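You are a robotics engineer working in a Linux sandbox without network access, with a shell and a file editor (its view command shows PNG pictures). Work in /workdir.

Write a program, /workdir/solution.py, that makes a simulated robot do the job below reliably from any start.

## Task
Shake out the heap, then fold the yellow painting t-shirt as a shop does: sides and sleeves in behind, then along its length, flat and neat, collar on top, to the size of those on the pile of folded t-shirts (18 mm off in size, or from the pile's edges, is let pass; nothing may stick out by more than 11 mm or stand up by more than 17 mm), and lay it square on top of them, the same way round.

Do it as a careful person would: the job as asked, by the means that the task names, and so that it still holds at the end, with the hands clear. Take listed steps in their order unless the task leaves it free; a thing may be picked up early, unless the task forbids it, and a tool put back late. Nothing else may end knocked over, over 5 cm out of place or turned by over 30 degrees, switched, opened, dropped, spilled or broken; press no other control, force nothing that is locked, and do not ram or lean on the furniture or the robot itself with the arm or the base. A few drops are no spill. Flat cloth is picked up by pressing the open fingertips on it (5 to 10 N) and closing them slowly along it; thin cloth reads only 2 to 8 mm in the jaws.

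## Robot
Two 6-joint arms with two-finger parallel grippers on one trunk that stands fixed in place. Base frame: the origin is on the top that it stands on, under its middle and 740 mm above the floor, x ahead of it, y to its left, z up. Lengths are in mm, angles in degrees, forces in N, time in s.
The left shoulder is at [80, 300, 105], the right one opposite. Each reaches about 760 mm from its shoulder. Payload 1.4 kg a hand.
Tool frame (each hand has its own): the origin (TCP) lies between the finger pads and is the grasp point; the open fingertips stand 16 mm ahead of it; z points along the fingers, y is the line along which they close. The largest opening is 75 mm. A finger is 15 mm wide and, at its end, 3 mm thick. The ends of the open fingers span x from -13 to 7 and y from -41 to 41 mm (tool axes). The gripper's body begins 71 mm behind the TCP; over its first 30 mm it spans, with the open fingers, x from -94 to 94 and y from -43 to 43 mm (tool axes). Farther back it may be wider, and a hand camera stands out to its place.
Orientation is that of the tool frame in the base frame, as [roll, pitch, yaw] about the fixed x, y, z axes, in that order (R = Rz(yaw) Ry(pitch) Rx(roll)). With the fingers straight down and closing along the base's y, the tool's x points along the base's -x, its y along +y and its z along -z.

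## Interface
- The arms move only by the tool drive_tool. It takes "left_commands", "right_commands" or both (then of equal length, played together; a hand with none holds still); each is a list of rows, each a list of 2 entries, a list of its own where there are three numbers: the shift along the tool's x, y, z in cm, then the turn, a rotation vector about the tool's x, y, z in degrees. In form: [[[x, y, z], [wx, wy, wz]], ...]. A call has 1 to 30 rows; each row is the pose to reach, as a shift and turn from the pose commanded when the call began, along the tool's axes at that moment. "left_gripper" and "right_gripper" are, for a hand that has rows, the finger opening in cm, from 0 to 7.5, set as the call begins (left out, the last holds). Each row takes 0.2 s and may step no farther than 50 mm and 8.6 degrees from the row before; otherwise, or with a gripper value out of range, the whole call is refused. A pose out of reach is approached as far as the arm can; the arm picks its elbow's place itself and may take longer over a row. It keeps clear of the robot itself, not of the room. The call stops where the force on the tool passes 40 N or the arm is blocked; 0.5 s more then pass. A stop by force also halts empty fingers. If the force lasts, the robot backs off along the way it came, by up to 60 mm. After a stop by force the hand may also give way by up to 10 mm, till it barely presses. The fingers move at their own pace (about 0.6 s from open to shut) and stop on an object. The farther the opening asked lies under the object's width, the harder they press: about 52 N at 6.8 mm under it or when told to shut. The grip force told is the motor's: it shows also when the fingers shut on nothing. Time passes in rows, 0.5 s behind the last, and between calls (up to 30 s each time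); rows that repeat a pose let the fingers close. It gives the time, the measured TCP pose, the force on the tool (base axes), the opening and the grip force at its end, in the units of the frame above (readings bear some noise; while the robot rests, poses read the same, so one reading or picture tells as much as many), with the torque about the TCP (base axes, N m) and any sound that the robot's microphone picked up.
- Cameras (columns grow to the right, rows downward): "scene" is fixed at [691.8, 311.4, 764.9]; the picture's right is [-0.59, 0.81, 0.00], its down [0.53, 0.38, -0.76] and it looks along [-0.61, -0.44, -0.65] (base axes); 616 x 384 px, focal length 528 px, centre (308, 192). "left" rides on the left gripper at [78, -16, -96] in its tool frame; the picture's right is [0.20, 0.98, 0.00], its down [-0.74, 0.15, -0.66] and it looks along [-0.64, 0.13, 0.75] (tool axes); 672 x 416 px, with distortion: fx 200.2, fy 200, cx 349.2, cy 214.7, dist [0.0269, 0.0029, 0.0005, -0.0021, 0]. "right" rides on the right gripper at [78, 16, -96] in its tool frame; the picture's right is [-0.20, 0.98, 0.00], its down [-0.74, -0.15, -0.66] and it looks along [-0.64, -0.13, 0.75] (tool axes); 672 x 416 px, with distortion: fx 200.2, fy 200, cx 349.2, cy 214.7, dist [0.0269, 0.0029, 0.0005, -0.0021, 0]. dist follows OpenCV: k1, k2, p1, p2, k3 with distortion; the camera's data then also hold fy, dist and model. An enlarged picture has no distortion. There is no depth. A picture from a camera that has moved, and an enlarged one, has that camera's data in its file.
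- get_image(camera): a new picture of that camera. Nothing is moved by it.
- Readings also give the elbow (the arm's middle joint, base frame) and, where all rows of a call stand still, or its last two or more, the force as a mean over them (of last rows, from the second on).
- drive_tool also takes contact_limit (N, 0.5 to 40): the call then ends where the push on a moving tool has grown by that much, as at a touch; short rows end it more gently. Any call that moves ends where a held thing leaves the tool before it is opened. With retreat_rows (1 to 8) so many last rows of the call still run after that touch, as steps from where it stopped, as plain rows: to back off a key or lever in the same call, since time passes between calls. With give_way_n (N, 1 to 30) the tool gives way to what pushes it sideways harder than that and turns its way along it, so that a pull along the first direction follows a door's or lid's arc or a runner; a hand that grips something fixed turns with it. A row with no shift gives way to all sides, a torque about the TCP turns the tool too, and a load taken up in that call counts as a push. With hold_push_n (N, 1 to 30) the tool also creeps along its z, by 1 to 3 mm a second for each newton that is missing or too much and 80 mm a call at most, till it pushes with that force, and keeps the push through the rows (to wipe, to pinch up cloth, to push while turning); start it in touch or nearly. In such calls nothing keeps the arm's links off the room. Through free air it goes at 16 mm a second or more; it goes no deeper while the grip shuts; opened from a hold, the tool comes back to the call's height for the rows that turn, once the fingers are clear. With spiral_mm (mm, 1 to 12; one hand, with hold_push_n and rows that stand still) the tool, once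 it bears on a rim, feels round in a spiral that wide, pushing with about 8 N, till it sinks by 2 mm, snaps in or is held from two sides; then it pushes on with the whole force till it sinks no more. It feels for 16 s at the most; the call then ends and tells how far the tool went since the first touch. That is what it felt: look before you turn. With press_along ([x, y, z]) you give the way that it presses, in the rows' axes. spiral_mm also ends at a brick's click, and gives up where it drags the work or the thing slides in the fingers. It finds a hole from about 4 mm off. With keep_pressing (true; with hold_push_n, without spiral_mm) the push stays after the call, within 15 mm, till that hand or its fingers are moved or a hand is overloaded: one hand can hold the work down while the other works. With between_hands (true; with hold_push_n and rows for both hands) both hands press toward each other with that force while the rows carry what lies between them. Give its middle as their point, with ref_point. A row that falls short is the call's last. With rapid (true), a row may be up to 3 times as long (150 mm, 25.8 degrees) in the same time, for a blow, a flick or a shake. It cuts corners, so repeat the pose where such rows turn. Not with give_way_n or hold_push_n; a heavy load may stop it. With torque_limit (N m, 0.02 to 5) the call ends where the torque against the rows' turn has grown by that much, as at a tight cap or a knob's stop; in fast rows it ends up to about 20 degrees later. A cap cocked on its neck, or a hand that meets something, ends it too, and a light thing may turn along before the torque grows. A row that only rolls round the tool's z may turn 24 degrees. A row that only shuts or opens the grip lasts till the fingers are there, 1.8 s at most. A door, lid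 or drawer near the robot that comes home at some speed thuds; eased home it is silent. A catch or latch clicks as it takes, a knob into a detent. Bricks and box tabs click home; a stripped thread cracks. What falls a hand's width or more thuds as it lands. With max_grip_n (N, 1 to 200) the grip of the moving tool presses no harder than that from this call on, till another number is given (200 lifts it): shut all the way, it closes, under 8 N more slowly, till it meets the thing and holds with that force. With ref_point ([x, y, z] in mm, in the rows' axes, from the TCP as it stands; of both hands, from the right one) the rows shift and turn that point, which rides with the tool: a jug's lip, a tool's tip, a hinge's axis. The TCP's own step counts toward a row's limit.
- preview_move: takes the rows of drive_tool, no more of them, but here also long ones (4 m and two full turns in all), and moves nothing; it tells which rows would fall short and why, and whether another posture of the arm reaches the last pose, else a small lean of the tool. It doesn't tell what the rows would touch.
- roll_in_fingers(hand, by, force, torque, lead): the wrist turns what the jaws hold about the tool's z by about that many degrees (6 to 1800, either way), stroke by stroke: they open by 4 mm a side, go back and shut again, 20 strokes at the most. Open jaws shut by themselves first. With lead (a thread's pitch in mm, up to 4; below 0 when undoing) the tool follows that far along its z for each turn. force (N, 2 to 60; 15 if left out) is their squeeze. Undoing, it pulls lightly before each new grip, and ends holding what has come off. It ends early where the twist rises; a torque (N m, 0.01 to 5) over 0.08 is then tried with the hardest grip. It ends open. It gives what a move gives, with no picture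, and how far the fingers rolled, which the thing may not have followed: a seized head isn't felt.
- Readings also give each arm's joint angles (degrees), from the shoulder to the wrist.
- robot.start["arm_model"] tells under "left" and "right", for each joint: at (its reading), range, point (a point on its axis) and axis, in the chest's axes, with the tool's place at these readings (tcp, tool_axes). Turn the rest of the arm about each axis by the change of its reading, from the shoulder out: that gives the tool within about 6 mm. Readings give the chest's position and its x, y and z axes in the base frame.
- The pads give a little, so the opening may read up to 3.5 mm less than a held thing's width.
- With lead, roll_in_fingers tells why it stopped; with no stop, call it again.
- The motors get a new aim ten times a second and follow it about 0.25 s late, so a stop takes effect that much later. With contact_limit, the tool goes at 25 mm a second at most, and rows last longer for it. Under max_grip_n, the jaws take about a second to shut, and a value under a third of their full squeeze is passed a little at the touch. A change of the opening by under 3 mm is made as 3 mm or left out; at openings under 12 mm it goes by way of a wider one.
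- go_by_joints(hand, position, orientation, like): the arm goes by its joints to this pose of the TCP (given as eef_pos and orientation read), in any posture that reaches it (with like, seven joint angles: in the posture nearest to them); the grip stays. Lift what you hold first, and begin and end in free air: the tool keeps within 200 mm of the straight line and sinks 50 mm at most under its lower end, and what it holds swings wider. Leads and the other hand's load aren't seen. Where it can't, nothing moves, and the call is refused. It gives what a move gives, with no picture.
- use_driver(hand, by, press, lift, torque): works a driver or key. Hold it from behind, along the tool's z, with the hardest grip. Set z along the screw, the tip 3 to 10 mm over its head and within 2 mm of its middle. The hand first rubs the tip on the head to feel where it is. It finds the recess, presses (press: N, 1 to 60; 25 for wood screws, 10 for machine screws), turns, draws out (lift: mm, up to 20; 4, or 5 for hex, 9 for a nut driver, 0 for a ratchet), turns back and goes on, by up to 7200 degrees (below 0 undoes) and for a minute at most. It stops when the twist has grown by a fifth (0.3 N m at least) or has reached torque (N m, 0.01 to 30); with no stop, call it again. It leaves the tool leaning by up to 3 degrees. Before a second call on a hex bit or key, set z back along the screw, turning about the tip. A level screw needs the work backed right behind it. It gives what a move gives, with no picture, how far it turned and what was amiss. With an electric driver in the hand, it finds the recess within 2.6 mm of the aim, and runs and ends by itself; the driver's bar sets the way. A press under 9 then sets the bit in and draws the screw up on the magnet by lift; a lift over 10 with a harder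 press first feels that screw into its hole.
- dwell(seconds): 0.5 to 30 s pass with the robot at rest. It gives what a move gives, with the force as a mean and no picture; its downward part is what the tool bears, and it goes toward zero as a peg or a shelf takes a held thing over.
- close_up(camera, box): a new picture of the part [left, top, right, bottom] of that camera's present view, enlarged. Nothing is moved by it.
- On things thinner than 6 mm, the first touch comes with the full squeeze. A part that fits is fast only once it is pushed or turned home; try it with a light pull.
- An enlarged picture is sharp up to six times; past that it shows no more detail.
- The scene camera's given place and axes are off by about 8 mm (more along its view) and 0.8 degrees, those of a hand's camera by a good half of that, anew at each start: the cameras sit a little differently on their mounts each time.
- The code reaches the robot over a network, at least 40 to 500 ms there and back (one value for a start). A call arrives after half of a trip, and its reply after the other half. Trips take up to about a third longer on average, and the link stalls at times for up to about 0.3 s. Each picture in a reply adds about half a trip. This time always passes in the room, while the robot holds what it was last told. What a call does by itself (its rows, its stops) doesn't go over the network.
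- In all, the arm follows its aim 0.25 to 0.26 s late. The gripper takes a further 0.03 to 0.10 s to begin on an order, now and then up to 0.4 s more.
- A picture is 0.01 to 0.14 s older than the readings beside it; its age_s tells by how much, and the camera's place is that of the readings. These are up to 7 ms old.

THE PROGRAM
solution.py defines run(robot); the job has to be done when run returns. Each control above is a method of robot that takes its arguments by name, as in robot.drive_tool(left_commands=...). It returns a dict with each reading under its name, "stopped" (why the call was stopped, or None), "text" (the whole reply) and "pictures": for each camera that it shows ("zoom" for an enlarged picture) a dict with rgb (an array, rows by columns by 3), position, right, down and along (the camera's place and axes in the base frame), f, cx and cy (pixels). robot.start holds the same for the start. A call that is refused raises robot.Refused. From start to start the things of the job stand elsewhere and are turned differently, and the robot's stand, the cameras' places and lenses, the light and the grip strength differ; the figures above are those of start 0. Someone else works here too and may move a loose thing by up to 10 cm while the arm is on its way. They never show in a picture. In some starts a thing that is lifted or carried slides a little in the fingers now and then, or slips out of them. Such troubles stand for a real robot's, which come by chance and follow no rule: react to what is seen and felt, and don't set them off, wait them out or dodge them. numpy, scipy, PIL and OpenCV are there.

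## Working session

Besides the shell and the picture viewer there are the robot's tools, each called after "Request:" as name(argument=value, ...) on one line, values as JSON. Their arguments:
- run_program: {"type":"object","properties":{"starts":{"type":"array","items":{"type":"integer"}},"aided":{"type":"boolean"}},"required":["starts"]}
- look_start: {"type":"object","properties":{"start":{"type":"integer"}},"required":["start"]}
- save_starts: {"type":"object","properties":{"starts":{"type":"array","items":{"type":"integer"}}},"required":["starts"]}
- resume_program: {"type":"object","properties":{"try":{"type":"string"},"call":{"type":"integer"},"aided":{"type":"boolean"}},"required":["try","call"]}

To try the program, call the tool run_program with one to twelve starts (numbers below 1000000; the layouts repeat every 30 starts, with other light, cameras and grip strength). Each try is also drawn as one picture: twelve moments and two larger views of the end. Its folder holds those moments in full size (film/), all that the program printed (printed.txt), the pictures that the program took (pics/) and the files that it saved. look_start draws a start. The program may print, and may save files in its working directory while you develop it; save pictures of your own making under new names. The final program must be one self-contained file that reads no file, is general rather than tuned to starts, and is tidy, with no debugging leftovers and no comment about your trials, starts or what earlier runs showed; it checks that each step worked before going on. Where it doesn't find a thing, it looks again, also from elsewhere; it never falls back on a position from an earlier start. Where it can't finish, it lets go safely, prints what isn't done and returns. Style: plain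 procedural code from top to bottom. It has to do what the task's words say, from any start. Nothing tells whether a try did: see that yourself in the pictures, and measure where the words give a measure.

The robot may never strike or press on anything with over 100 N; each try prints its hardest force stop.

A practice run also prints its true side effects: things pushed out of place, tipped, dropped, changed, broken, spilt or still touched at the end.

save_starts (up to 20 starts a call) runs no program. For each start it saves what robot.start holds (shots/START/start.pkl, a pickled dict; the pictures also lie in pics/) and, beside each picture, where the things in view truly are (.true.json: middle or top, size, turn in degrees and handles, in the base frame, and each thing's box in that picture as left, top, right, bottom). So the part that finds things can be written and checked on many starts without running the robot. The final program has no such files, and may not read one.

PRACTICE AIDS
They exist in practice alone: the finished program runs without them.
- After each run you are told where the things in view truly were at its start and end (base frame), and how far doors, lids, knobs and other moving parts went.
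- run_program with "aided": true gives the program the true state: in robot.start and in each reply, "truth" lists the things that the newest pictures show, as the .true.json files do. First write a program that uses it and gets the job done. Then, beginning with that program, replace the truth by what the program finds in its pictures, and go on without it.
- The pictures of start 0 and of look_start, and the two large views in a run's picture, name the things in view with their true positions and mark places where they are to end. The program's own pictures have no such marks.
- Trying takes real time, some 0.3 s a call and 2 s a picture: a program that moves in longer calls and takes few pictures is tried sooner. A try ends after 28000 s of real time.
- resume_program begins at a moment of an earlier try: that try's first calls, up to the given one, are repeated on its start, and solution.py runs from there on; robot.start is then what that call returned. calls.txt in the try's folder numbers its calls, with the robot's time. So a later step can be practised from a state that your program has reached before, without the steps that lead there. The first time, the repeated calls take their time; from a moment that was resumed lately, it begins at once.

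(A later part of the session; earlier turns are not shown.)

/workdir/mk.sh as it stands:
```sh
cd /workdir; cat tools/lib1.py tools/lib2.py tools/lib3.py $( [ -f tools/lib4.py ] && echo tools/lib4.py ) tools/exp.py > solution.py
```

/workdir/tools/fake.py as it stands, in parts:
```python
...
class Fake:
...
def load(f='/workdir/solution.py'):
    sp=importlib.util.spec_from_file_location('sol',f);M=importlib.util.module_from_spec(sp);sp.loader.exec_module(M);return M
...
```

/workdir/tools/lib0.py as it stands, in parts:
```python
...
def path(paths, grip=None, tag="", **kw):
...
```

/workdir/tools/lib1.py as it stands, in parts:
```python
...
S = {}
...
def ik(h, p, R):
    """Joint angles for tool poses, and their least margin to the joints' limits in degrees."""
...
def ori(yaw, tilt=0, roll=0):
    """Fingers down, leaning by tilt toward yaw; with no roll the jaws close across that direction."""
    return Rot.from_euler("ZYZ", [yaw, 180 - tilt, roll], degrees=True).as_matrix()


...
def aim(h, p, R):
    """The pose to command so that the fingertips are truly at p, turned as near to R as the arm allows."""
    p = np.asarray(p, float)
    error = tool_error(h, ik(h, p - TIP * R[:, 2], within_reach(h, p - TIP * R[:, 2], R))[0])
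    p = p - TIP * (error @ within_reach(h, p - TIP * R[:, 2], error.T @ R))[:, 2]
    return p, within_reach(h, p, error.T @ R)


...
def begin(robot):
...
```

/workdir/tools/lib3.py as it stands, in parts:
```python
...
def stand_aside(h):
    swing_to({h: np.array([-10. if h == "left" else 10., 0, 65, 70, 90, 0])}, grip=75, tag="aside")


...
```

```bash
cd /workdir; cat tools/lib4.py tools/exp.py; cat tools/fake.py
```

```text
# ---------------------------------------------------------------- reading the shirt's outline

def even(edge, step=4.0):
    """The outline in even steps, anticlockwise as seen from above."""
    if np.sum(edge[:, 0] * np.roll(edge[:, 1], -1) - edge[:, 1] * np.roll(edge[:, 0], -1)) < 0:
        edge = edge[::-1]
    edge = gaussian_filter1d(edge, 1.5, axis=0, mode="wrap")
    loop = np.vstack([edge, edge[:1]])
    s = np.r_[0, np.cumsum(np.linalg.norm(np.diff(loop, axis=0), axis=1))]
    at = np.arange(0, s[-1] - step / 2, step)
    return np.c_[np.interp(at, s, loop[:, 0]), np.interp(at, s, loop[:, 1])]


def corner_indices(edge, span=9, least=32):
    before, after = edge - np.roll(edge, span, 0), np.roll(edge, -span, 0) - edge
    bend = (heading(after.T) - heading(before.T) + 180) % 360 - 180
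    return np.flatnonzero((bend > least) & (bend >= maximum_filter1d(bend, 13, mode="wrap")))


def find_hem(mask, allowed):
    """The straight end with two square corners and parallel sides: (misfit, corner, corner), the shirt to the left."""
    edge = even(outline(mask))
    n, best = len(edge), (np.inf, None, None)
    corners = corner_indices(edge)
    for i in corners:
        for j in corners:
            width, steps = np.linalg.norm(edge[j] - edge[i]), (j - i) % n
            if not 230 < width < 385 or steps * 4 > 1.35 * width or not allowed(edge[i], edge[j]):
                continue
            along = (edge[j] - edge[i]) / width
            inward = np.array([-along[1], along[0]])
            bow = np.sqrt(np.mean(((edge[(i + np.arange(steps)) % n] - edge[i]) @ inward) ** 2))
            cost, slopes = (bow / 14) ** 2 + (max(340 - width, 0) / 60) ** 2, []
            for k, sign in ((i, -1), (j, 1)):
                side = edge[(k + sign * np.arange(5, 42)) % n] - edge[k]
                d = unit(side[-8:].mean(0) - side[:8].mean(0))
                slopes.append(np.degrees(np.arctan2(d @ along, d @ inward)))
                cost += (np.std(side @ [-d[1], d[0]]) / 6) ** 2
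            cost += (np.mean(slopes) / 18) ** 2 + ((slopes[1] - slopes[0]) / 25) ** 2
            if cost < best[0]:
                best = (cost, edge[i], edge[j])
    return best


def mask_points(mask):
    return from_cell(np.argwhere(mask)[:, ::-1])


def paint_area(rgb, mask):
    """How much of the blue and green paint on the shirt's front is in view, in square millimetres."""
    inner = cv2.erode(mask.astype(np.uint8), disc(8)) > 0
    r, g, b = np.moveaxis(rgb + 3.0, -1, 0)
    return np.sum(inner & (g / r > np.median((g / r)[mask]) + 0.16)) * CELL ** 2


def shirt_frame(mask, a, b):
    """The middle of the hem, the axes across and along the body, and the body's half width."""
    edge, origin = even(outline(mask)), (a + b) / 2
    axes = np.array([way(heading(a - b)), way(heading(b - a) + 90)])
    for _ in range(3):
        u, v = axes @ (edge - origin).T
        sides = [(s * u > 60) & (v > 45) & (v < 230) for s in (1, -1)]
        if min(side.sum() for side in sides) < 15:
            return None
        lines = np.array([np.polyfit(v[side], u[side], 1) for side in sides])
        slope, offset = lines.mean(0)
        origin = origin + offset * axes[0] + np.median(v[(np.abs(u - offset) < 80) & (v < 120)]) * axes[1]
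        along = unit(axes[1] + slope * axes[0])
        axes = np.array([way(heading(along) + 90), along])
    return origin, axes, np.polyval(lines[0] - lines[1], 140) / 2


def far_pairs(mask):
    c = cv2.approxPolyDP(cv2.convexHull(outline(mask).astype(np.float32)), 10, True)[:, 0].astype(float)
    held = list(S["held"].values())
    out = []
    for i in range(len(c)):
        for j in range(i):
            span, depth = np.linalg.norm(c[i] - c[j]), 0
            if len(held) == 2:
                n = way(heading(held[0] - held[1]) + 90)
                depth = max(abs((c[k] - held[0]) @ n) for k in (i, j))
            if span > 260 and (len(held) < 2 or depth > 60):
                out.append((span + 1.5 * depth, c[i], c[j]))
    return [(a, b) for _, a, b in sorted(out, key=lambda t: -t[0])][:6]


def gap_to_held(p):
    return min([np.linalg.norm(p - q) for q in S["held"].values()] + [999])


def one_handed(mask, tries):
    points = mask_points(mask)
    edge = outline(mask)
    score = np.linalg.norm(edge - points.mean(0), axis=1) - 1000 * np.array([gap_to_held(p) < 80 for p in edge])
    for k in np.argsort(-score)[::5]:
        p, jaw = grip_at(mask, edge[k], 24 + 12 * (tries % 4))
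        for h in (HANDS if p[1] > -40 else HANDS[::-1]):
            if can_pinch(h, p, hand_yaw(h, p, jaw)) is not None:
                stand_aside(HANDS[h == "left"])
                if pinch({h: (p, ori(hand_yaw(h, p, jaw)))}, width=46):
                    hang_out(h)
                    return True
                let_go([h])
                return False
    return False


def sleeves_of(mask, frame):
    origin, axes, half = frame
    u, v = axes @ (mask_points(mask) - origin).T
    return [np.sum((s * u > half + 12) & (v > 200)) * CELL ** 2 for s in (1, -1)]


def flatten():
    last, repeats, misses = "heap", 0, 0
    S["held"] = {}
    for cycle in range(9):
        rgb, mask = overview(last)
        area = mask.sum() * CELL ** 2 / 180000
        grips = None
        if last == "hem" and area > 0.6:
            cost, a, b = find_hem(mask, lambda a, b: max(gap_to_held(a), gap_to_held(b)) < 80)
            frame = shirt_frame(mask, a, b) if a is not None else None
            paint = paint_area(rgb, mask)
            log("hem", round(cost, 1), "paint", paint, frame and (frame[0].round(), round(heading(frame[1][1])), round(frame[2]), sleeves_of(mask, frame)))
            if frame and paint > 150 and P["turn"]:
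                grips, lay = two_grips(mask, a, b), "aside"
            elif frame and frame[2] > 165 and min(sleeves_of(mask, frame)) > 1500 and area > 0.74:
                return mask, frame
            elif frame and repeats < 2:
                grips, lay = two_grips(mask, a, b), "in"
        elif last == "aside":
            grips, lay = two_grips(mask, S["held"]["right"] + [-14, 14], S["held"]["left"] + [14, 14]), "in"
        if not grips and area > 0.4:
            cost, a, b = find_hem(mask, lambda a, b: max(gap_to_held(a), gap_to_held(b)) > 120 and (last == "hem" or min(gap_to_held(a), gap_to_held(b)) > 60))
            log("other hem", round(cost, 1), a, b)
            if cost < 4 and not (last == "hem" and area > 0.72):
                grips, lay = either_way(mask, a, b), "in"
        if not grips:
            grips, lay = next(filter(None, (either_way(mask, a, b) for a, b in far_pairs(mask))), None), "out"
        if grips:
            repeats = repeats + 1 if lay == "in" and last == "hem" else 0
            last = {"in": "hem"}.get(lay, lay) if spread_out(grips, lay) else "one"
        else:
            misses += not one_handed(mask, misses)
            last = "one"
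    return None, None


def flip(h, p, jaw, shift, lean):
    """Pinches the cloth's edge at p and turns it over in an arc that ends shift farther on."""
    yaw = hand_yaw(h, p + shift / 2, jaw)
    if not pinch({h: (p, ori(yaw))}, width=P["small"]):
        let_go([h])
        return False
    back, radius = -unit(shift), np.linalg.norm(shift) / 2
    end = easy_lean(h, np.r_[p + shift, 14], yaw, lean * back)
    arc = [{h: (np.r_[p + shift * (1 - np.cos(a)) / 2, 14 * a / np.pi + P["arc"] * radius * np.sin(a)], between((p, ori(yaw)), (p, end), a / np.pi)[1])} for a in np.linspace(0, np.pi, 9)[1:]]
    move(*arc, step=25, swing=7, tag="arc")
    still([h], 1, grip=P["small"], tag="open")
    move({h: (np.r_[p + shift - 22 * back, 24], end)}, {h: (np.r_[p + shift - 35 * back, 90], end)}, step=35, tag="off")
    return True


def fold_side(h, mask, frame, parts):
    origin, axes, half = frame
    s = 1 if h == "left" else -1
    edge = even(outline(mask), 2)
    u, v = axes @ (edge - origin).T
    stand_aside(HANDS[h == "left"])
    for part in parts:
        for at in ([P["vs"], P["vs"] - 15, P["vs"] - 30] if part == "sleeve" else P["vh"] + np.arange(0, 100, 10)):
            near = np.flatnonzero((np.abs(v - at) < 3) & (s * u > 0))
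            out = (s * u[near]).max() - P["bite"]
            p = origin + s * out * axes[0] + at * axes[1]
            if can_pinch(h, p, hand_yaw(h, p, heading(axes[0]))) is not None:
                break
        log("flip", h, part, p.round(), round(out), at)
        flip(h, p, heading(axes[0]), -s * 2 * (out - 108) * axes[0], P["lean"])


def strip_frame(mask):
    points = mask_points(mask)
    (cx, cy), (w, l), angle = cv2.minAreaRect(points.astype(np.float32))
    angle = ((angle if w > l else angle + 90) + 90) % 180 - 90
    axes = np.array([way(angle + 90), way(angle)])
    u, v = axes @ (points - [cx, cy]).T
    widths = [(round(u[np.abs(v - v.min() - k) < 4].max()), round(u[np.abs(v - v.min() - k) < 4].min())) for k in np.arange(20, np.ptp(v), 40)]
    log("strip", round(cx), round(cy), round(angle), "len", round(np.ptp(v)), widths)
    return np.array([cx, cy]) + v.min() * axes[1], axes, np.ptp(v)


def shift_in(origin, axes):
    p = origin + 22 * axes[1]
    stand_aside("left")
    yaw = hand_yaw("right", p, heading(axes[1]))
    pinch({"right": (p, ori(yaw))})
    end = np.array([86, p[1]])
    move({"right": (np.r_[p - 10 * axes[1], 14], ori(yaw))}, {"right": (np.r_[end + [8, 0], 14], ori(yaw))}, {"right": (np.r_[end, 4], ori(yaw))}, step=20, tag="shift")
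    let_go(["right"])


def fold_length(mask):
    origin, axes, length = strip_frame(mask)
    u, v = axes @ (outline(mask) - origin).T
    grips = {}
    for h, s in zip(HANDS, (1, -1)):
        at = v[np.abs(u - s * 82) < 6].max() - P["top"]
        p = origin + s * 82 * axes[0] + at * axes[1]
        grips[h] = p - max(p[0] - 532, 0) * axes[1]
    yaw = heading(axes[1])
    pinch({h: (p, ori(yaw)) for h, p in grips.items()}, z=2, width=P["small"])
    mid = (grips["left"] + grips["right"]) / 2
    held = (mid - origin) @ axes[1]
    log("held at", held, "length", length)

    def pair(x, z, lean):
        return {h: (np.r_[x, mid[1] + s * 80, z], leaning(0, (lean, 0))) for h, s in zip(HANDS, (1, -1))}
    top = held - 245
    end = 545 - top
    lean = P["tilt"]
    move(pair(mid[0] + 5, 60, 15), pair(545, top - 15, 45), step=30, tag="raise")
    move(*[pair(545 - top * np.sin(a), 18 + (top - 33) * np.cos(a) * 0.95 + max(lean - 45, 0) * a / 1.57, 45 + (lean - 45) * a / 1.57) for a in (0.4, 0.8, 1.1, 1.35, 1.57)], step=30, tag="over")
    still(HANDS, 1, grip=P["small"], tag="open")
    move(pair(end - 35, 30 + max(lean - 45, 0), lean), pair(end - 45, 130, lean), step=35, tag="off")


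def transfer(mask):
    origin, axes, length = strip_frame(mask)
    if abs(heading(axes[1])) > 45:
        axes = np.array([way(heading(axes[1]) % 180), way(heading(axes[1]) % 180 - 90)])
    points = mask_points(mask)
    u, v = axes @ points.T
    centre = axes.T @ [(u.max() + u.min()) / 2, (v.max() + v.min()) / 2]
    length = np.ptp(v)
    p = centre + (length / 2 - 32) * axes[1]
    p[0] = min(p[0], 525)
    reach = (p - centre) @ axes[1]
    red = S["red"]
    goal, d = np.array(red["centre"][:2]), way(red["yaw"] - 90)
    stand_aside("right")
    jaw = P["jaw"]
    yaw = hand_yaw("left", p, heading(axes[1]) + jaw)
    pinch({"left": (p, ori(yaw))}, z=6, width=50)
    yaw2 = yaw + heading(d) - heading(axes[1])
    hang = reach + length / 2
    near = goal - (length / 2 - 15) * d
    move({"left": (np.r_[p - 20 * axes[1], 90], ori(yaw))}, {"left": (np.r_[p - 140 * axes[1], hang + 30], ori(yaw))}, {"left": (np.r_[(p - 140 * axes[1] + near) / 2 + [30, 0], hang + 85], ori(yaw))}, {"left": (np.r_[near, hang + 75], ori(yaw2))}, step=35, hold=3, tag="carry")
    S["robot"].get_image(camera="scene")
    move(*[{"left": (np.r_[near + (hang - 15) * a * d, 52 + (hang - 10) * b], ori(yaw2))} for a, b in ((0.05, 0.95), (0.3, 0.7), (0.65, 0.35), (0.9, 0.1), (1, 0))], step=25, tag="place")
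    let_go(["left"], width=50)


def zooms(name):
    for h in HANDS:
        keep("zoom" + name, correct(h, prepare(h, S["robot"].close_up(camera=h, box=[130, 0, 610, 297])["pictures"]["zoom"]), False))


def run(robot):
    begin(robot)
    v = start_no()
    P.update(quick=v % 2, turn=v % 4 == 0, inset=[18, 24][v // 2 % 2], small=[24, 34][v % 2], bite=[4, 12, 20][v % 3], lean=[25, 50][v // 6 % 2], arc=0.8,
             vs=[320, 350][v // 3 % 2], vh=[35, 80][v // 2 % 2], top=[15, 35][v // 3 % 2], tilt=[45, 75][v // 2 % 2], jaw=[0, 90][v % 2], order=v // 4 % 3)
    log(P)
    set_up_cameras()
    S["red"] = truth(robot.start, "red")
    mask, frame = flatten()
    if mask is None:
        return
    if P["order"] == 2:
        shift_in(*frame[:2])
        rgb, mask = overview("shifted")
        cost, a, b = find_hem(mask, lambda a, b: max(a[0], b[0]) < 200)
        frame = shirt_frame(mask, a, b)
    for h in HANDS:
        fold_side(h, mask, frame, ["hem", "sleeve"] if P["order"] == 1 else ["sleeve", "hem"])
        rgb, after = overview("side")
    zooms("sides")
    origin, axes, length = strip_frame(after)
    if P["order"] != 2:
        shift_in(origin, axes)
        rgb, after = overview("shifted")
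    fold_length(after)
    rgb, after = overview("length")
    zooms("length")
    S["red"] = truth(None, "red") or S["red"]
    transfer(after)
    swing_to({"left": np.array([0., 0, 65, 70, 90, 0])}, hold=1, grip=75)
    keep("pile", [photo("left")])
    log(truth())
"""Kinematic stand-in for the robot, only to catch slips in the code before a real try."""
import pickle,numpy as np,sys,importlib.util,os
from scipy.spatial.transform import Rotation as Rot
class Refused(Exception):pass
class Fake:
    Refused=Refused
    def __init__(s,M,n):
        s.M=M;s.k=0;s.pk=[];s.start=pickle.load(open(f'/workdir/shots/{n}/start.pkl','rb'));s.r=dict(s.start)
        import json;s.start['truth']=s.r['truth']=json.load(open(f'/workdir/shots/{n}/pics/000_scene.true.json'))['things']
        s.c={h:(np.array(s.r[h+'_eef_pos']),Rot.from_euler('xyz',s.r[h+'_orientation'],degrees=True).as_matrix()) for h in('left','right')}
    def drive_tool(s,**k):
        s.r=dict(s.r);lim=3 if k.get('rapid') else 1;n=0
        for h in('left','right'):
            rows=k.get(h+'_commands')
            if rows is None: continue
            assert 1<=len(rows)<=30;n=len(rows)
            p0,R0=s.c[h];pp,RR=p0,R0
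            for d,w in rows:
                p=p0+R0@np.array(d)*10;R=R0@Rot.from_rotvec(w,degrees=True).as_matrix()
                if np.linalg.norm(p-pp)>50*lim or np.degrees(Rot.from_matrix(RR.T@R).magnitude())>8.6*lim: raise Refused('step %s %.1f %.1f'%(h,np.linalg.norm(p-pp),np.degrees(Rot.from_matrix(RR.T@R).magnitude())))
                pp,RR=p,R;q,miss=s.M.ik(h,p,R);miss=3-miss
                if miss>3: print('   reach',h,p.round(),round(miss),q.round())
            s.c[h]=(pp,RR);pp=pp.copy();pp[1]-=(8*(1 if h=='left' else -1) if abs(pp[1]+40)>175 and s.r[h+'_opening']<10 and pp[2]>300 else 0);s.r[h+'_eef_pos']=pp.tolist();s.r[h+'_orientation']=Rot.from_matrix(RR).as_euler('xyz',degrees=True).tolist();s.r[h+'_joint angles']=np.insert(q,2,0).tolist()
            if h+'_gripper' in k: s.r[h+'_opening']=max(4,k[h+'_gripper']*10)
        s.r['clock']+=n*.2+.8
        return s.r
    def get_image(s,camera):
        if s.pk:
            pics,T=pickle.load(open(s.pk[min(s.k//2,len(s.pk)-1)],'rb'))[:2];s.k+=1;s.r['truth']=T;s.pic=pics[camera=='right']
        return dict(s.r,pictures={camera:s.start['pictures'][camera]})
    def close_up(s,camera,box): return dict(s.r,pictures={'zoom':s.start['pictures'][camera]})
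    def dwell(s,seconds): return s.r
def load(f='/workdir/solution.py'):
    sp=importlib.util.spec_from_file_location('sol',f);M=importlib.util.module_from_spec(sp);sp.loader.exec_module(M);return M
if __name__=='__main__':
    for n in sys.argv[1:]:
        os.makedirs(f'/tmp/f_start{n}',exist_ok=True);os.chdir(f'/tmp/f_start{n}');os.system('rm -f *')
        M=load();F=Fake(M,int(n)%30);
        if os.environ.get('PK'):
            import glob;files=sorted(f for f in glob.glob(os.environ['PK']+'/*.pkl') if 'zoom' not in f)
            def photo(h): F.pk=files;F.get_image(h);M.S['last']['truth']=F.r['truth'];return F.pic
            M.photo=photo
        M.run(F);print(n,'clock',F.r['clock'])
```

View /workdir/start0/pics/000_scene.png

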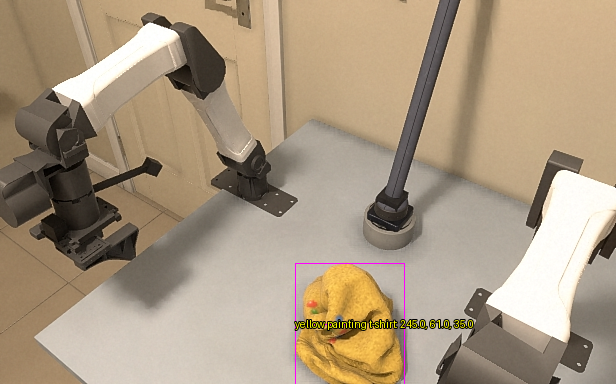

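```bash
cd /workdir; cat tools/sheet.py tools/pv.py; ls runs/009_start1 /tmp/pk; python -c "
import json;print(json.dumps(json.load(open('shots/0/pics/000_scene.true.json')),indent=0)[:3000])" | tr '\n' ' '; python tools/sheet.py 009 0 1 2 3 4 5
```

```text
"""sheet.py run [starts] : one row of plan views per start"""
import sys,glob,cv2,numpy as np,os
run=sys.argv[1];W=int(os.environ.get('W',200));first=int(os.environ.get('F',0));last=int(os.environ.get('L',99))
ds=sorted(glob.glob(f'/workdir/runs/{run}_start*'),key=lambda d:int(d.split('start')[-1].split('_')[0]))
if sys.argv[2:]: ds=[d for d in ds if d.split('start')[-1].split('_')[0] in sys.argv[2:]]
rows=[]
for d in ds:
    fs=sorted(glob.glob(d+'/[0-9][0-9]_*.png'));fs=fs[first:last]
    r=[]
    for f in fs:
        im=cv2.imread(f);im=cv2.resize(im,(W,int(W*.825)),interpolation=cv2.INTER_AREA)
        cv2.putText(im,d.split('start')[-1]+' '+os.path.basename(f)[:-4],(2,11),0,.4,(0,0,0),3);cv2.putText(im,d.split('start')[-1]+' '+os.path.basename(f)[:-4],(2,11),0,.4,(255,255,255),1);r.append(im)
    rows.append(r)
if os.environ.get('C'):
    c=int(os.environ['C']);a=sum(rows,[]);rows=[a[i:i+c] for i in range(0,len(a),c)]
n=max(map(len,rows));z=np.zeros((int(W*.825),W,3),np.uint8)
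cv2.imwrite('/workdir/view/a.png',np.vstack([np.hstack(r+[z]*(n-len(r))) for r in rows if r]))
import pickle,sys,numpy as np,cv2
sys.path.insert(0,'/workdir/tools')
import fake
M=fake.load()
def plan(pic,x0=600,y0=300,w=640,h=600,c=1.0,z=3):
    x,y=np.meshgrid(x0-c*np.arange(h),y0-c*np.arange(w),indexing='ij')
    u,v=M.project(pic,np.stack([x,y,0*x+z],-1))
    im=cv2.remap(pic['rgb'],u,v,cv2.INTER_CUBIC)
    return im
def grid(im,x0=600,y0=300,c=1.0,step=100):
    im=im.copy()
    for x in range(-100,800,step):
        for y in range(-500,800,step):
            p=(int((y0-y)/c),int((x0-x)/c));cv2.drawMarker(im,p,(0,0,255),cv2.MARKER_CROSS,7,1)
    return im
/tmp/pk:
01.pkl
02.pkl
03.pkl
04.pkl
05.pkl
06.pkl
07.pkl
08.pkl

runs/009_start1:
01_heap.pkl
01_heap.png
02_one.pkl
02_one.png
03_far.pkl
03_far.png
04_hem.pkl
04_hem.png
05_hem.pkl
05_hem.png
06_hem.pkl
06_hem.png
07_one.pkl
07_one.png
08_zoom.pkl
09_zoom.pkl
calls.txt
film
film.png
log.txt
pics
printed.txt
solution.py
{ "time_s": 0.0, "things": [ { "name": "yellow painting t-shirt", "centre": [ 245.0, 61.0, 35.0 ], "corners": [ [ 330.0, 23.0, 10.0 ], [ 313.0, 170.0, 4.0 ], [ 145.0, 90.0, 6.0 ], [ 179.0, -37.0, 10.0 ] ], "top_z": 128.0, "own_corners": [ [ 250.0, 142.0, 2.0 ], [ 268.0, 66.0, 1.0 ], [ 147.0, 44.0, 1.0 ], [ 318.0, 122.0, 3.0 ] ], "lies_open": 0.17, "neck": [ 192.0, -30.0, 2.0 ], "box": [ 295, 263, 404, 384 ] }, { "name": "folded red t-shirt", "centre": [ 357.0, 412.0, 31.0 ], "size": [ 215.0, 244.0, 21.0 ], "yaw": 97.0, "tilt": 0, "foot_top_z": [ 21.0, 41.0 ] }, { "name": "folded blue t-shirt", "centre": [ 345.0, 401.0, 10.0 ], "size": [ 215.0, 244.0, 21.0 ], "yaw": 95.0, "tilt": 0, "foot_top_z": [ -2.0, 22.0 ] } ] } 
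```

View /workdir/view/a.png

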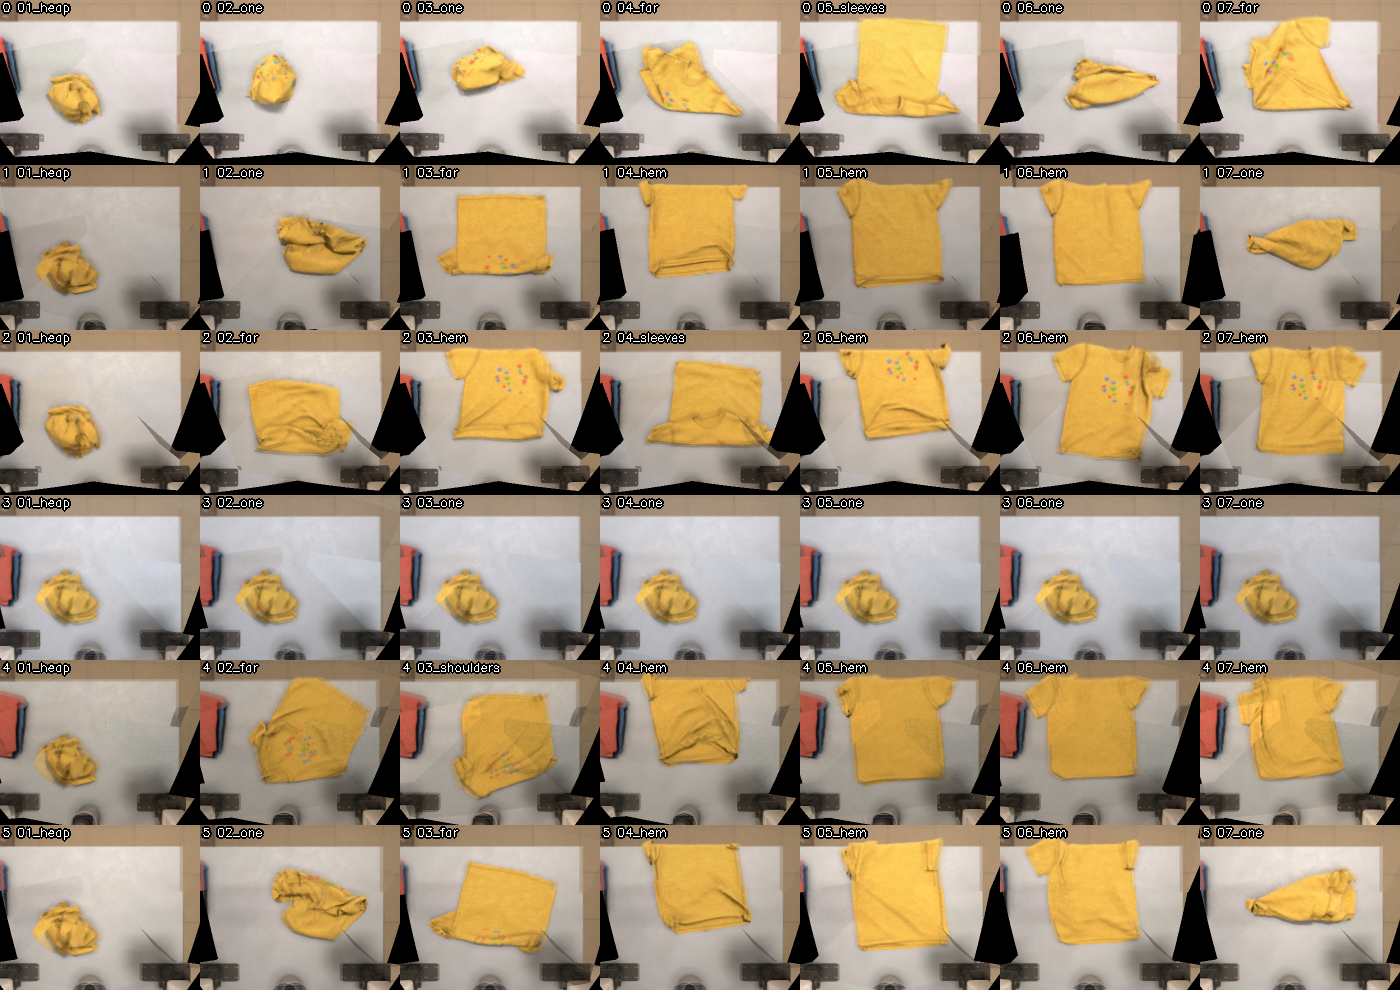

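```bash
cd /workdir; python - <<'E'
import re
s=open('tools/lib3.py').read()
s=s.replace('np.array([-10. if h == "left" else 10., 0, 65, 70, 90, 0])','np.array([25. if h == "left" else -25., 0, 65, 70, 90, 0])')
open('tools/lib3.py','w').write(s)
s=open('tools/exp.py').read()
s=s.replace("> 1500 and area","> 900 and area")
open('tools/exp.py','w').write(s)
E
sh mk.sh; ls -la /tmp/pk; PK=/tmp/pk python tools/fake.py 1 6 11 2>&1 | tail -40; cut -c1-220 /tmp/f_start1/log.txt | tail -90
```

```text
total 17512
drwxr-xr-x  2 agent agent    4096 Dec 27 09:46 .
drwxrwxrwt 13 root  root     4096 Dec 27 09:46 ..
-rw-r--r--  1 agent agent 2238333 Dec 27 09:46 01.pkl
-rw-r--r--  1 agent agent 2238417 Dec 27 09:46 02.pkl
-rw-r--r--  1 agent agent 2238432 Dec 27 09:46 03.pkl
-rw-r--r--  1 agent agent 2238432 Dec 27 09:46 04.pkl
-rw-r--r--  1 agent agent 2238432 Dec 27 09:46 05.pkl
-rw-r--r--  1 agent agent 2238432 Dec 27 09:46 06.pkl
-rw-r--r--  1 agent agent 2238432 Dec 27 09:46 07.pkl
-rw-r--r--  1 agent agent 2238432 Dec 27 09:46 08.pkl
   reach left [146. 339. 420.] 106 [134. -21.  95. 191. 110. 149.]
   reach left [146. 339. 420.] 106 [131. -19.  86. 191. 112. 145.]
   reach left [146. 339. 419.] 105 [127. -16.  76. 190. 115. 141.]
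   reach left [146. 339. 419.] 104 [119. -13.  64. 189. 120. 133.]
   reach left [146. 339. 419.] 101 [105.  -9.  48. 186. 129. 117.]
   reach left [146. 339. 418.] 94 [ 77.   3.  14. 179. 137.  79.]
   reach left [147. 339. 418.] 63 [ 39.  -2.  14. 148. 128.  28.]
   reach left [147. 339. 415.] 55 [ 17.  -1.  14. 140. 114.   7.]
   reach left [153. 339. 398.] 47 [ 29. -12.  33. 132. 123.  17.]
   reach left [153. 339. 397.] 65 [ 62. -12.  38. 150. 139.  56.]
   reach left [154. 339. 396.] 90 [ 97. -15.  58. 175. 135. 109.]
   reach left [155. 339. 396.] 97 [117. -19.  74. 182. 124. 132.]
   reach left [155. 339. 395.] 100 [127. -21.  85. 185. 117. 142.]
   reach left [156. 339. 394.] 101 [133. -23.  95. 186. 113. 148.]
   reach left [156. 339. 394.] 102 [136. -25. 104. 187. 111. 152.]
   reach left [157. 339. 393.] 103 [137. -27. 112. 188. 109. 155.]
   reach left [158. 339. 392.] 104 [138. -28. 121. 189. 108. 158.]
   reach left [158. 339. 392.] 105 [138. -30. 129. 190. 108. 160.]
   reach left [159. 339. 391.] 107 [136. -32. 137. 192. 108. 164.]
   reach left [160. 339. 390.] 109 [134. -35. 145. 194. 109. 168.]
   reach left [160. 339. 390.] 113 [129. -38. 153. 198. 110. 174.]
   reach left [161. 339. 389.] 119 [ 121.  -42.  161.  204.  113. -177.]
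   reach left [162. 339. 388.] 131 [ 105.  -50.  169.  216.  116. -158.]
   reach left [162. 339. 388.] 159 [  74.  -64.  176.  244.  117. -123.]
   reach left [163. 339. 387.] 11 [ 38. -74. 179. -96. 108. -83.]
   reach left [174. 339. 376.] 7 [ 44. -77. 179. -91. 114. -85.]
   reach left [185. 339. 365.] 7 [ 56. -78. 179. -92. 122. -94.]
   reach left [186. 339. 364.] 144 [  88.  -58.  174.  229.  128. -134.]
   reach left [187. 338. 363.] 122 [ 110.  -47.  166.  207.  125. -161.]
   reach left [187. 338. 362.] 112 [ 121.  -42.  157.  197.  121. -176.]
   reach left [188. 338. 361.] 107 [127. -40. 150. 192. 120. 176.]
   reach left [189. 338. 361.] 104 [130. -38. 142. 189. 119. 170.]
   reach left [190. 338. 360.] 102 [130. -37. 134. 187. 120. 166.]
   reach left [191. 338. 359.] 100 [128. -35. 127. 185. 123. 162.]
   reach left [192. 338. 358.] 98 [123. -34. 119. 183. 128. 156.]
   reach left [193. 338. 357.] 94 [113. -33. 109. 179. 138. 147.]
   reach left [194. 338. 356.] 81 [ 93. -31.  96. 166. 153. 121.]
   reach left [194. 338. 355.] 24 [ 60. -38.  84. 109. 153.  40.]
   reach left [195. 338. 354.] 4 [ 30. -40.  84.  89. 129.   7.]
11 clock 238.19999999999993
other hem 0.3 [162.59532716 130.37724885] [ 177.50280569 -196.40696776]
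over t=81.6/1 | l [175 118  91] e[0 0 0]/0 tilt0 F[-1  0  1] o36.0 g0 | r [ 189 -184   91] e[0 0 0]/0 tilt4 F[ 0  0 -1] o36.0 g0 c136 
press t=83.2/1 | l [175 118  15] e[0 0 0]/0 tilt0 F[-1  0  1] o36.0 g0 | r [ 189 -184   15] e[0 0 0]/0 tilt4 F[ 0  0 -1] o36.0 g0 c137 
shut t=85.4/1 | l [175 118  25] e[0 0 0]/0 tilt0 F[-1  0  1] o4.0 g0 | r [ 189 -184   25] e[0 0 0]/0 tilt4 F[ 0  0 -1] o4.0 g0 c137 
lift t=86.6/1 | l [175 118  76] e[0 0 0]/0 tilt0 F[-1  0  1] o4.0 g0 | r [ 189 -184   76] e[0 0 0]/0 tilt4 F[ 0  0 -1] o4.0 g0 c136 
up t=90.0/1 | l [369 107 390] e[0 0 0]/0 tilt50 F[-1  0  1] o4.0 g0 | r [ 368 -185  390] e[0 0 0]/0 tilt48 F[ 0  0 -1] o4.0 g0 c179 
stretch t=91.2/1 | l [369 127 390] e[0 0 0]/0 tilt49 F[-1  0  1] o4.0 g0 | r [ 368 -205  390] e[0 0 0]/0 tilt47 F[ 0  0 -1] o4.0 g0 c209 
stretch t=92.4/1 | l [369 138 390] e[0 8 0]/0 tilt49 F[-1  0  1] o4.0 g0 | r [ 368 -216  390] e[ 0 -8  0]/0 tilt47 F[ 0  0 -1] o4.0 g0 c239 
half 177.0614635972431
high t=94.0/1 | l [366 136 508] e[0 8 0]/0 tilt75 F[-1  0  1] o4.0 g0 | r [ 365 -212  508] e[ 0 -8  0]/0 tilt71 F[ 0  0 -1] o4.0 g0 c256 
shake t=96.4/1 c256 
lay t=101.2/1 | l [172 137  24] e[0 0 0]/0 tilt0 F[-1  0  1] o4.0 g0 | r [ 172 -217   24] e[0 0 0]/0 tilt4 F[ 0  0 -1] o4.0 g0 c168 
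open t=102.2/1 | l [172 137  24] e[0 0 0]/0 tilt0 F[-1  0  1] o36.0 g0 | r [ 172 -217   24] e[0 0 0]/0 tilt4 F[ 0  0 -1] o36.0 g0 c168 
off t=103.4/1 | l [172 137  94] e[0 0 0]/0 tilt0 F[-1  0  1] o36.0 g0 | r [ 172 -217   94] e[0 0 0]/0 tilt4 F[ 0  0 -1] o36.0 g0 c167 
overview t=106.6/1 | l [336 160 426] e[0 0 0]/0 tilt57 F[-1  0  1] o75.0 g0 | r [ 349 -161  394] e[0 0 0]/0 tilt50 F[ 0  0 -1] o75.0 g0 c255 
VIEW 5 hem area 0.80
   T [[177, -209, 2], [162, 116, 6], [550, 165, 15], [562, -226, -9]] [577, -16, -65] 0.83 21.0
hem 0.5 paint 0.0 (array([166., -39.]), 3, 172, [np.float64(1588.0), np.float64(1364.0)])
aside t=108.8/1 | r [ 382 -450  326] e[0 0 0]/0 tilt45 F[ 0  0 -1] o75.0 g0 c445 
flip left sleeve [476. 154.] 175 320
over t=111.2/1 | l [475 154  91] e[0 0 0]/0 tilt5 F[-1  0  1] o34.0 g0 c471 
press t=112.8/1 | l [476 154  15] e[0 0 0]/0 tilt1 F[-1  0  1] o34.0 g0 c476 
shut t=115.0/1 | l [476 154  25] e[0 0 0]/0 tilt1 F[-1  0  1] o4.0 g0 c475 
arc t=117.4/1 | l [478  16  29] e[0 0 0]/0 tilt23 F[-1  0  1] o4.0 g0 c340 
open t=118.4/1 | l [478  16  29] e[0 0 0]/0 tilt23 F[-1  0  1] o34.0 g0 c340 
off t=119.8/1 | l [478 -16 104] e[0 0 0]/0 tilt29 F[-1  0  1] o34.0 g0 c309 
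flip left hem [193. 120.] 157 35
over t=121.8/1 | l [193 120  91] e[0 0 0]/0 tilt0 F[-1  0  1] o34.0 g0 c338 
press t=123.4/1 | l [193 120  15] e[0 0 0]/0 tilt0 F[-1  0  1] o34.0 g0 c343 
shut t=125.6/1 | l [193 120  25] e[0 0 0]/0 tilt0 F[-1  0  1] o4.0 g0 c342 
arc t=127.6/1 | l [198  16  29] e[0 0 0]/0 tilt24 F[-1  0  1] o4.0 g0 c198 
open t=128.6/1 | l [198  16  29] e[0 0 0]/0 tilt24 F[-1  0  1] o34.0 g0 c198 
off t=130.0/1 | l [198 -15 106] e[0 0 0]/0 tilt11 F[-1  0  1] o34.0 g0 c190 
overview t=132.4/1 | l [336 160 426] e[0 0 0]/0 tilt57 F[-1  0  1] o75.0 g0 | r [ 349 -161  394] e[0 0 0]/0 tilt50 F[ 0  0 -1] o75.0 g0 c255 
VIEW 6 side area 0.80
   T [[177, -209, 2], [162, 116, 6], [550, 165, 15], [562, -226, -9]] [577, -16, -65] 0.83 21.0
aside t=134.8/1 | l [382 150 326] e[0 0 0]/0 tilt45 F[-1  0  1] o75.0 g0 c256 
flip right sleeve [ 495. -194.] 173 320
over t=137.2/1 | r [ 493 -195   91] e[0 0 0]/0 tilt7 F[ 0  0 -1] o34.0 g0 c305 
press t=138.8/1 | r [ 495 -194   15] e[0 0 0]/0 tilt3 F[ 0  0 -1] o34.0 g0 c313 
shut t=141.0/1 | r [ 495 -194   25] e[0 0 0]/0 tilt3 F[ 0  0 -1] o4.0 g0 c312 
arc t=143.4/1 | r [483 -60  29] e[0 0 0]/0 tilt21 F[ 0  0 -1] o4.0 g0 c134 
open t=144.4/1 | r [483 -60  29] e[0 0 0]/0 tilt21 F[ 0  0 -1] o34.0 g0 c134 
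off t=145.8/1 | r [479 -27 104] e[0 0 0]/0 tilt26 F[ 0  0 -1] o34.0 g0 c107 
flip right hem [ 210. -190.] 153 35
over t=147.8/1 | r [ 210 -190   91] e[0 0 0]/0 tilt4 F[ 0  0 -1] o34.0 g0 c280 
press t=149.4/1 | r [ 210 -190   15] e[0 0 0]/0 tilt4 F[ 0  0 -1] o34.0 g0 c294 
shut t=151.6/1 | r [ 210 -190   25] e[0 0 0]/0 tilt4 F[ 0  0 -1] o4.0 g0 c291 
arc t=153.6/1 | r [204 -92  29] e[0 0 0]/0 tilt26 F[ 0  0 -1] o4.0 g0 c124 
open t=154.6/1 | r [204 -92  29] e[0 0 0]/0 tilt26 F[ 0  0 -1] o34.0 g0 c124 
off t=156.0/1 | r [201 -60 105] e[0 0 0]/0 tilt15 F[ 0  0 -1] o34.0 g0 c111 
overview t=158.6/1 | l [336 160 426] e[0 0 0]/0 tilt57 F[-1  0  1] o75.0 g0 | r [ 349 -161  394] e[0 0 0]/0 tilt50 F[ 0  0 -1] o75.0 g0 c255 
VIEW 7 side area 0.80
   T [[177, -209, 2], [162, 116, 6], [550, 165, 15], [562, -226, -9]] [577, -16, -65] 0.83 21.0
strip 368 -17 89 len 426 [(190, -204), (191, -189), (195, -187), (200, -186), (202, -190), (205, -183), (205, -183), (204, -189), (206, -202), (-20, -202), (-149, -181)]
aside t=161.0/1 | l [382 150 326] e[0 0 0]/0 tilt45 F[-1  0  1] o75.0 g0 c256 
over t=163.2/1 | r [ 366 -208   91] e[0 0 0]/0 tilt4 F[ 0  0 -1] o36.0 g0 c295 
press t=164.8/1 | r [ 366 -208   15] e[0 0 0]/0 tilt4 F[ 0  0 -1] o36.0 g0 c302 
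shut t=167.0/1 | r [ 366 -208   25] e[0 0 0]/0 tilt4 F[ 0  0 -1] o4.0 g0 c301 
shift t=170.8/1 | r [  86 -208   20] e[0 0 0]/0 tilt4 F[ 0  0 -1] o4.0 g0 c338 
open t=171.8/1 | r [  86 -208   20] e[0 0 0]/0 tilt4 F[ 0  0 -1] o36.0 g0 c338 
off t=173.0/1 | r [  86 -208   90] e[0 0 0]/0 tilt4 F[ 0  0 -1] o36.0 g0 c327 
overview t=175.6/1 | l [336 160 426] e[0 0 0]/0 tilt57 F[-1  0  1] o75.0 g0 | r [ 349 -161  394] e[0 0 0]/0 tilt50 F[ 0  0 -1] o75.0 g0 c255 
VIEW 10 shifted area 0.80
   T [[177, -209, 2], [162, 116, 6], [550, 165, 15], [562, -226, -9]] [577, -16, -65] 0.83 21.0
strip 368 -17 89 len 426 [(190, -204), (191, -189), (195, -187), (200, -186), (202, -190), (205, -183), (205, -183), (204, -189), (206, -202), (-20, -202), (-149, -181)]
over t=178.8/1 | l [281 132  90] e[0 0 0]/0 tilt36 F[-1  0  1] o34.0 g0 | r [446 134  90] e[0 0 0]/0 tilt31 F[ 0  0 -1] o34.0 g0 c69 
press t=180.4/1 | l [281 132  14] e[0 0 0]/0 tilt36 F[-1  0  1] o34.0 g0 | r [447 135  15] e[0 0 0]/0 tilt26 F[ 0  0 -1] o34.0 g0 c85 
shut t=182.6/1 | l [281 132  24] e[0 0 0]/0 tilt36 F[-1  0  1] o4.0 g0 | r [447 135  25] e[0 0 0]/0 tilt26 F[ 0  0 -1] o4.0 g0 c80 
held at 363.9073490901089 length 425.85886804842266
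raise t=187.2/1 | l [534 214 115] e[0 0 0]/0 tilt46 F[-1  0  1] o4.0 g0 | r [533  54 115] e[0 0 0]/0 tilt43 F[ 0  0 -1] o4.0 g0 c69 
over t=189.2/1 | l [415 214  29] e[0 0 0]/0 tilt46 F[-1  0  1] o4.0 g0 | r [415  54  29] e[0 0 0]/0 tilt42 F[ 0  0 -1] o4.0 g0 c65 
open t=190.2/1 | l [415 214  29] e[0 0 0]/0 tilt46 F[-1  0  1] o34.0 g0 | r [415  54  29] e[0 0 0]/0 tilt42 F[ 0  0 -1] o34.0 g0 c65 
off t=191.8/1 | l [370 214 141] e[0 0 0]/0 tilt46 F[-1  0  1] o34.0 g0 | r [370  54 141] e[0 0 0]/0 tilt42 F[ 0  0 -1] o34.0 g0 c64 
overview t=194.2/1 | l [336 160 426] e[0 0 0]/0 tilt57 F[-1  0  1] o75.0 g0 | r [ 349 -161  394] e[0 0 0]/0 tilt50 F[ 0  0 -1] o75.0 g0 c255 
VIEW 11 length area 0.80
   T [[177, -209, 2], [162, 116, 6], [550, 165, 15], [562, -226, -9]] [577, -16, -65] 0.83 21.0
strip 368 -17 89 len 426 [(190, -204), (191, -189), (195, -187), (200, -186), (202, -190), (205, -183), (205, -183), (204, -189), (206, -202), (-20, -202), (-149, -181)]
aside t=196.4/2 | r [ 382 -450  326] e[0 0 0]/0 tilt45 F[ 0  0 -1] o75.0 g0 c445 
over t=198.8/2 | l [519 -15  95] e[0 0 0]/0 tilt28 F[-1  0  1] o50.0 g0 c371 
press t=200.4/2 | l [520 -16  20] e[0 0 0]/0 tilt21 F[-1  0  1] o50.0 g0 c380 
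shut t=202.6/2 | l [520 -16  30] e[0 0 0]/0 tilt21 F[-1  0  1] o4.0 g0 c378 
carry t=209.4/2 | l [202 279 452] e[0 8 0]/0 tilt136 F[-1  0  1] o4.0 g0 c478 
carry t=213.8/2 | l [127 375 450] e[0 8 0]/0 tilt159 F[-1  0  1] o4.0 g0 c504 
place t=220.6/2 | l [424 431 121] e[0 0 0]/0 tilt4 F[-1  0  1] o4.0 g0 c531 
place t=222.0/2 | l [476 439  68] e[0 0 0]/0 tilt2 F[-1  0  1] o4.0 g0 c536 
open t=223.0/2 | l [476 439  68] e[0 0 0]/0 tilt2 F[-1  0  1] o50.0 g0 c536 
off t=224.2/2 | l [474 438 138] e[0 0 0]/0 tilt12 F[-1  0  1] o50.0 g0 c532 
 t=226.0/2 | l [415 300 326] e[0 0 0]/0 tilt45 F[-1  0  1] o75.0 g0 c512 
{'name': 'yellow painting t-shirt', 'centre': [416.0, -25.0, 0.0], 'corners': [[575.0, -240.0, 3.0], [548.0, 199.0, 11.0], [169.0, 124.0, 10.0], [177.0, -216.0, 8.0]], 'top_z': 21.0, 'own_corners': [[177.0, -209.0, 2.0],
```

```bash
cd /workdir; cat > /tmp/a.py <<'E'
import sys;sys.path.insert(0,'/workdir/tools')
import fake,numpy as np,json
M=fake.load();F=fake.Fake(M,0);M.begin(F)
print(M.S['arm']['left']['range'])
for y in (325,400,463):
  for z in (60,120,180,240,300,340):
    s=''
    for x in (190,230,270,310,350,400,450,500):
        p,R=M.aim('left',[x,y,z],M.ori(0));q,m=M.ik('left',p,R)
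        s+=' %3d/%3d(%3d)'%(np.degrees(np.arccos(-R[2,2])),m,q[1])
    print(y,z,s)
for n in range(30):
    try:
        T=json.load(open(f'shots/{n}/pics/000_scene.true.json'))['things']
        T2=json.load(open(f'shots/{n}/pics/000_left.true.json'))['things']
        r=[t for t in T+T2 if 'red' in t['name']][0];b=[t for t in T+T2 if 'blue' in t['name']][0]
        print(n,r['centre'],r['yaw'],b['centre'],b['yaw'],end=' | ' if n%2==0 else '\n')
    except Exception as e: print(n,e)
E
python /tmp/a.py
```

```text
[[-148.  173.]
 [ -88.  118.]
 [   2.  175.]
 [ -88.   88.]
 [   2.  178.]
 [-118.  118.]]
325 60    0/ 19(-20)   0/ 22(-10)   0/ 23( -1)   0/ 23(  6)   0/ 21( 14)   0/ 17( 25)   0/ 10( 38)   3/  5( 49)
325 120    0/  5(-20)   0/  8(-11)   0/  9( -3)   0/  9(  5)   0/  8( 14)   0/  5( 24)   5/  6( 32)  11/  5( 41)
325 180   23/  5(-39)  15/  5(-24)  11/  5(-12)  10/  5( -3)  10/  5(  5)  12/  6( 14)  15/  6( 24)  20/  5( 33)
325 240   39/  5(-46)  31/  5(-32)  26/  5(-21)  24/  5(-11)  23/  6( -2)  23/  5(  8)  25/  5( 18)  30/  6( 27)
325 300   51/  2(-46)  44/  5(-36)  39/  5(-25)  36/  5(-15)  35/  6( -7)  34/  5(  4)  36/  6( 14)  40/  5( 24)
325 340   51/ -5(-39)  52/  5(-36)  47/  5(-26)  44/  5(-16)  42/  5( -7)  42/  6(  2)  43/  5( 13)  48/  5( 21)
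400 60    0/ 21(-14)   0/ 22( -6)   0/ 23(  1)   0/ 22(  9)   0/ 20( 17)   0/ 16( 28)   0/  8( 41)   5/  6( 50)
400 120    0/  7(-14)   0/  9( -7)   0/  9(  0)   0/  9(  8)   0/  7( 17)   1/  5( 26)   7/  5( 34)  13/  7( 41)
400 180   17/  5(-28)  12/  5(-17)  10/  5( -7)   9/  5(  1)  10/  5(  8)  12/  5( 17)  17/  6( 25)  21/  5( 35)
400 240   33/  5(-36)  28/  5(-26)  25/  5(-16)  23/  5( -7)  22/  5(  1)  23/  5( 11)  27/  6( 20)  31/  7( 29)
400 300   48/  5(-40)  41/  5(-30)  37/  5(-20)  35/  5(-11)  34/  5( -3)  34/  5(  7)  37/  5( 17)  42/  7( 23)
400 340   60/  3(-42)  49/  5(-30)  45/  5(-21)  43/  5(-13)  42/  6( -5)  42/  6(  5)  45/  7( 14)  49/  5( 21)
463 60    0/ 23( -5)   0/ 23(  0)   0/ 22(  7)   0/ 21( 15)   0/ 18( 22)   0/ 13( 33)   1/  6( 45)   7/  5( 53)
463 120    0/  9( -6)   0/  9(  0)   0/  9(  6)   0/  7( 14)   0/  5( 22)   3/  5( 29)   9/  6( 36)  15/  7( 44)
463 180   11/  5(-15)  10/  5( -8)   9/  5(  0)  10/  6(  5)  11/  5( 12)  13/  5( 21)  18/  5( 29)  23/  6( 38)
463 240   27/  5(-25)  24/  5(-16)  23/  5( -9)  22/  5( -1)  22/  5(  6)  24/  5( 15)  28/  6( 24)  33/  7( 31)
463 300   40/  5(-29)  37/  5(-21)  35/  5(-13)  34/  5( -5)  34/  6(  1)  35/  6( 10)  38/  5( 21)  44/  7( 25)
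463 340   47/  5(-29)  45/  6(-22)  43/  6(-15)  42/  6( -7)  41/  5(  0)  42/  5(  9)  46/  7( 17)  51/  5( 22)
0 [357.0, 412.0, 31.0] 97.0 [345.0, 401.0, 10.0] 95.0 | 1 [322.0, 417.0, 31.0] 98.0 [310.0, 406.0, 10.0] 95.0
2 [346.0, 387.0, 31.0] 86.0 [337.0, 388.0, 10.0] 83.0 | 3 [324.0, 383.0, 31.0] 83.0 [315.0, 387.0, 10.0] 80.0
4 [377.0, 358.0, 31.0] 81.0 [368.0, 362.0, 10.0] 79.0 | 5 [380.0, 424.0, 31.0] 89.0 [371.0, 422.0, 10.0] 86.0
6 [323.0, 410.0, 31.0] 82.0 [314.0, 414.0, 10.0] 79.0 | 7 [367.0, 352.0, 31.0] 87.0 [358.0, 352.0, 10.0] 84.0
8 [331.0, 463.0, 31.0] 91.0 [322.0, 458.0, 10.0] 89.0 | 9 [368.0, 426.0, 31.0] 94.0 [357.0, 419.0, 10.0] 92.0
10 [310.0, 400.0, 31.0] 100.0 [298.0, 388.0, 10.0] 97.0 | 11 [336.0, 338.0, 31.0] 88.0 [327.0, 337.0, 10.0] 86.0
12 [330.0, 361.0, 31.0] 79.0 [321.0, 365.0, 10.0] 76.0 | 13 [368.0, 339.0, 31.0] 77.0 [358.0, 341.0, 10.0] 75.0
14 [336.0, 415.0, 31.0] 93.0 [325.0, 409.0, 10.0] 91.0 | 15 [329.0, 342.0, 31.0] 117.0 [322.0, 334.0, 10.0] 114.0
16 [325.0, 445.0, 31.0] 74.0 [316.0, 446.0, 10.0] 71.0 | 17 [357.0, 429.0, 31.0] 94.0 [345.0, 421.0, 10.0] 92.0
18 [343.0, 411.0, 31.0] 83.0 [334.0, 415.0, 10.0] 80.0 | 19 [339.0, 429.0, 31.0] 84.0 [329.0, 431.0, 10.0] 82.0
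20 [378.0, 331.0, 31.0] 86.0 [368.0, 331.0, 10.0] 84.0 | 21 [379.0, 379.0, 31.0] 79.0 [370.0, 383.0, 10.0] 76.0
22 [334.0, 450.0, 31.0] 69.0 [324.0, 448.0, 10.0] 67.0 | 23 [359.0, 364.0, 31.0] 111.0 [350.0, 353.0, 10.0] 108.0
24 [375.0, 373.0, 31.0] 90.0 [366.0, 370.0, 10.0] 87.0 | 25 [333.0, 325.0, 31.0] 74.0 [323.0, 325.0, 10.0] 71.0
26 [390.0, 431.0, 31.0] 99.0 [378.0, 419.0, 10.0] 96.0 | 27 [368.0, 417.0, 31.0] 107.0 [359.0, 404.0, 10.0] 104.0
28 [393.0, 401.0, 31.0] 96.0 [381.0, 392.0, 10.0] 93.0 | 29 [334.0, 375.0, 31.0] 106.0 [325.0, 362.0, 10.0] 104.0
```

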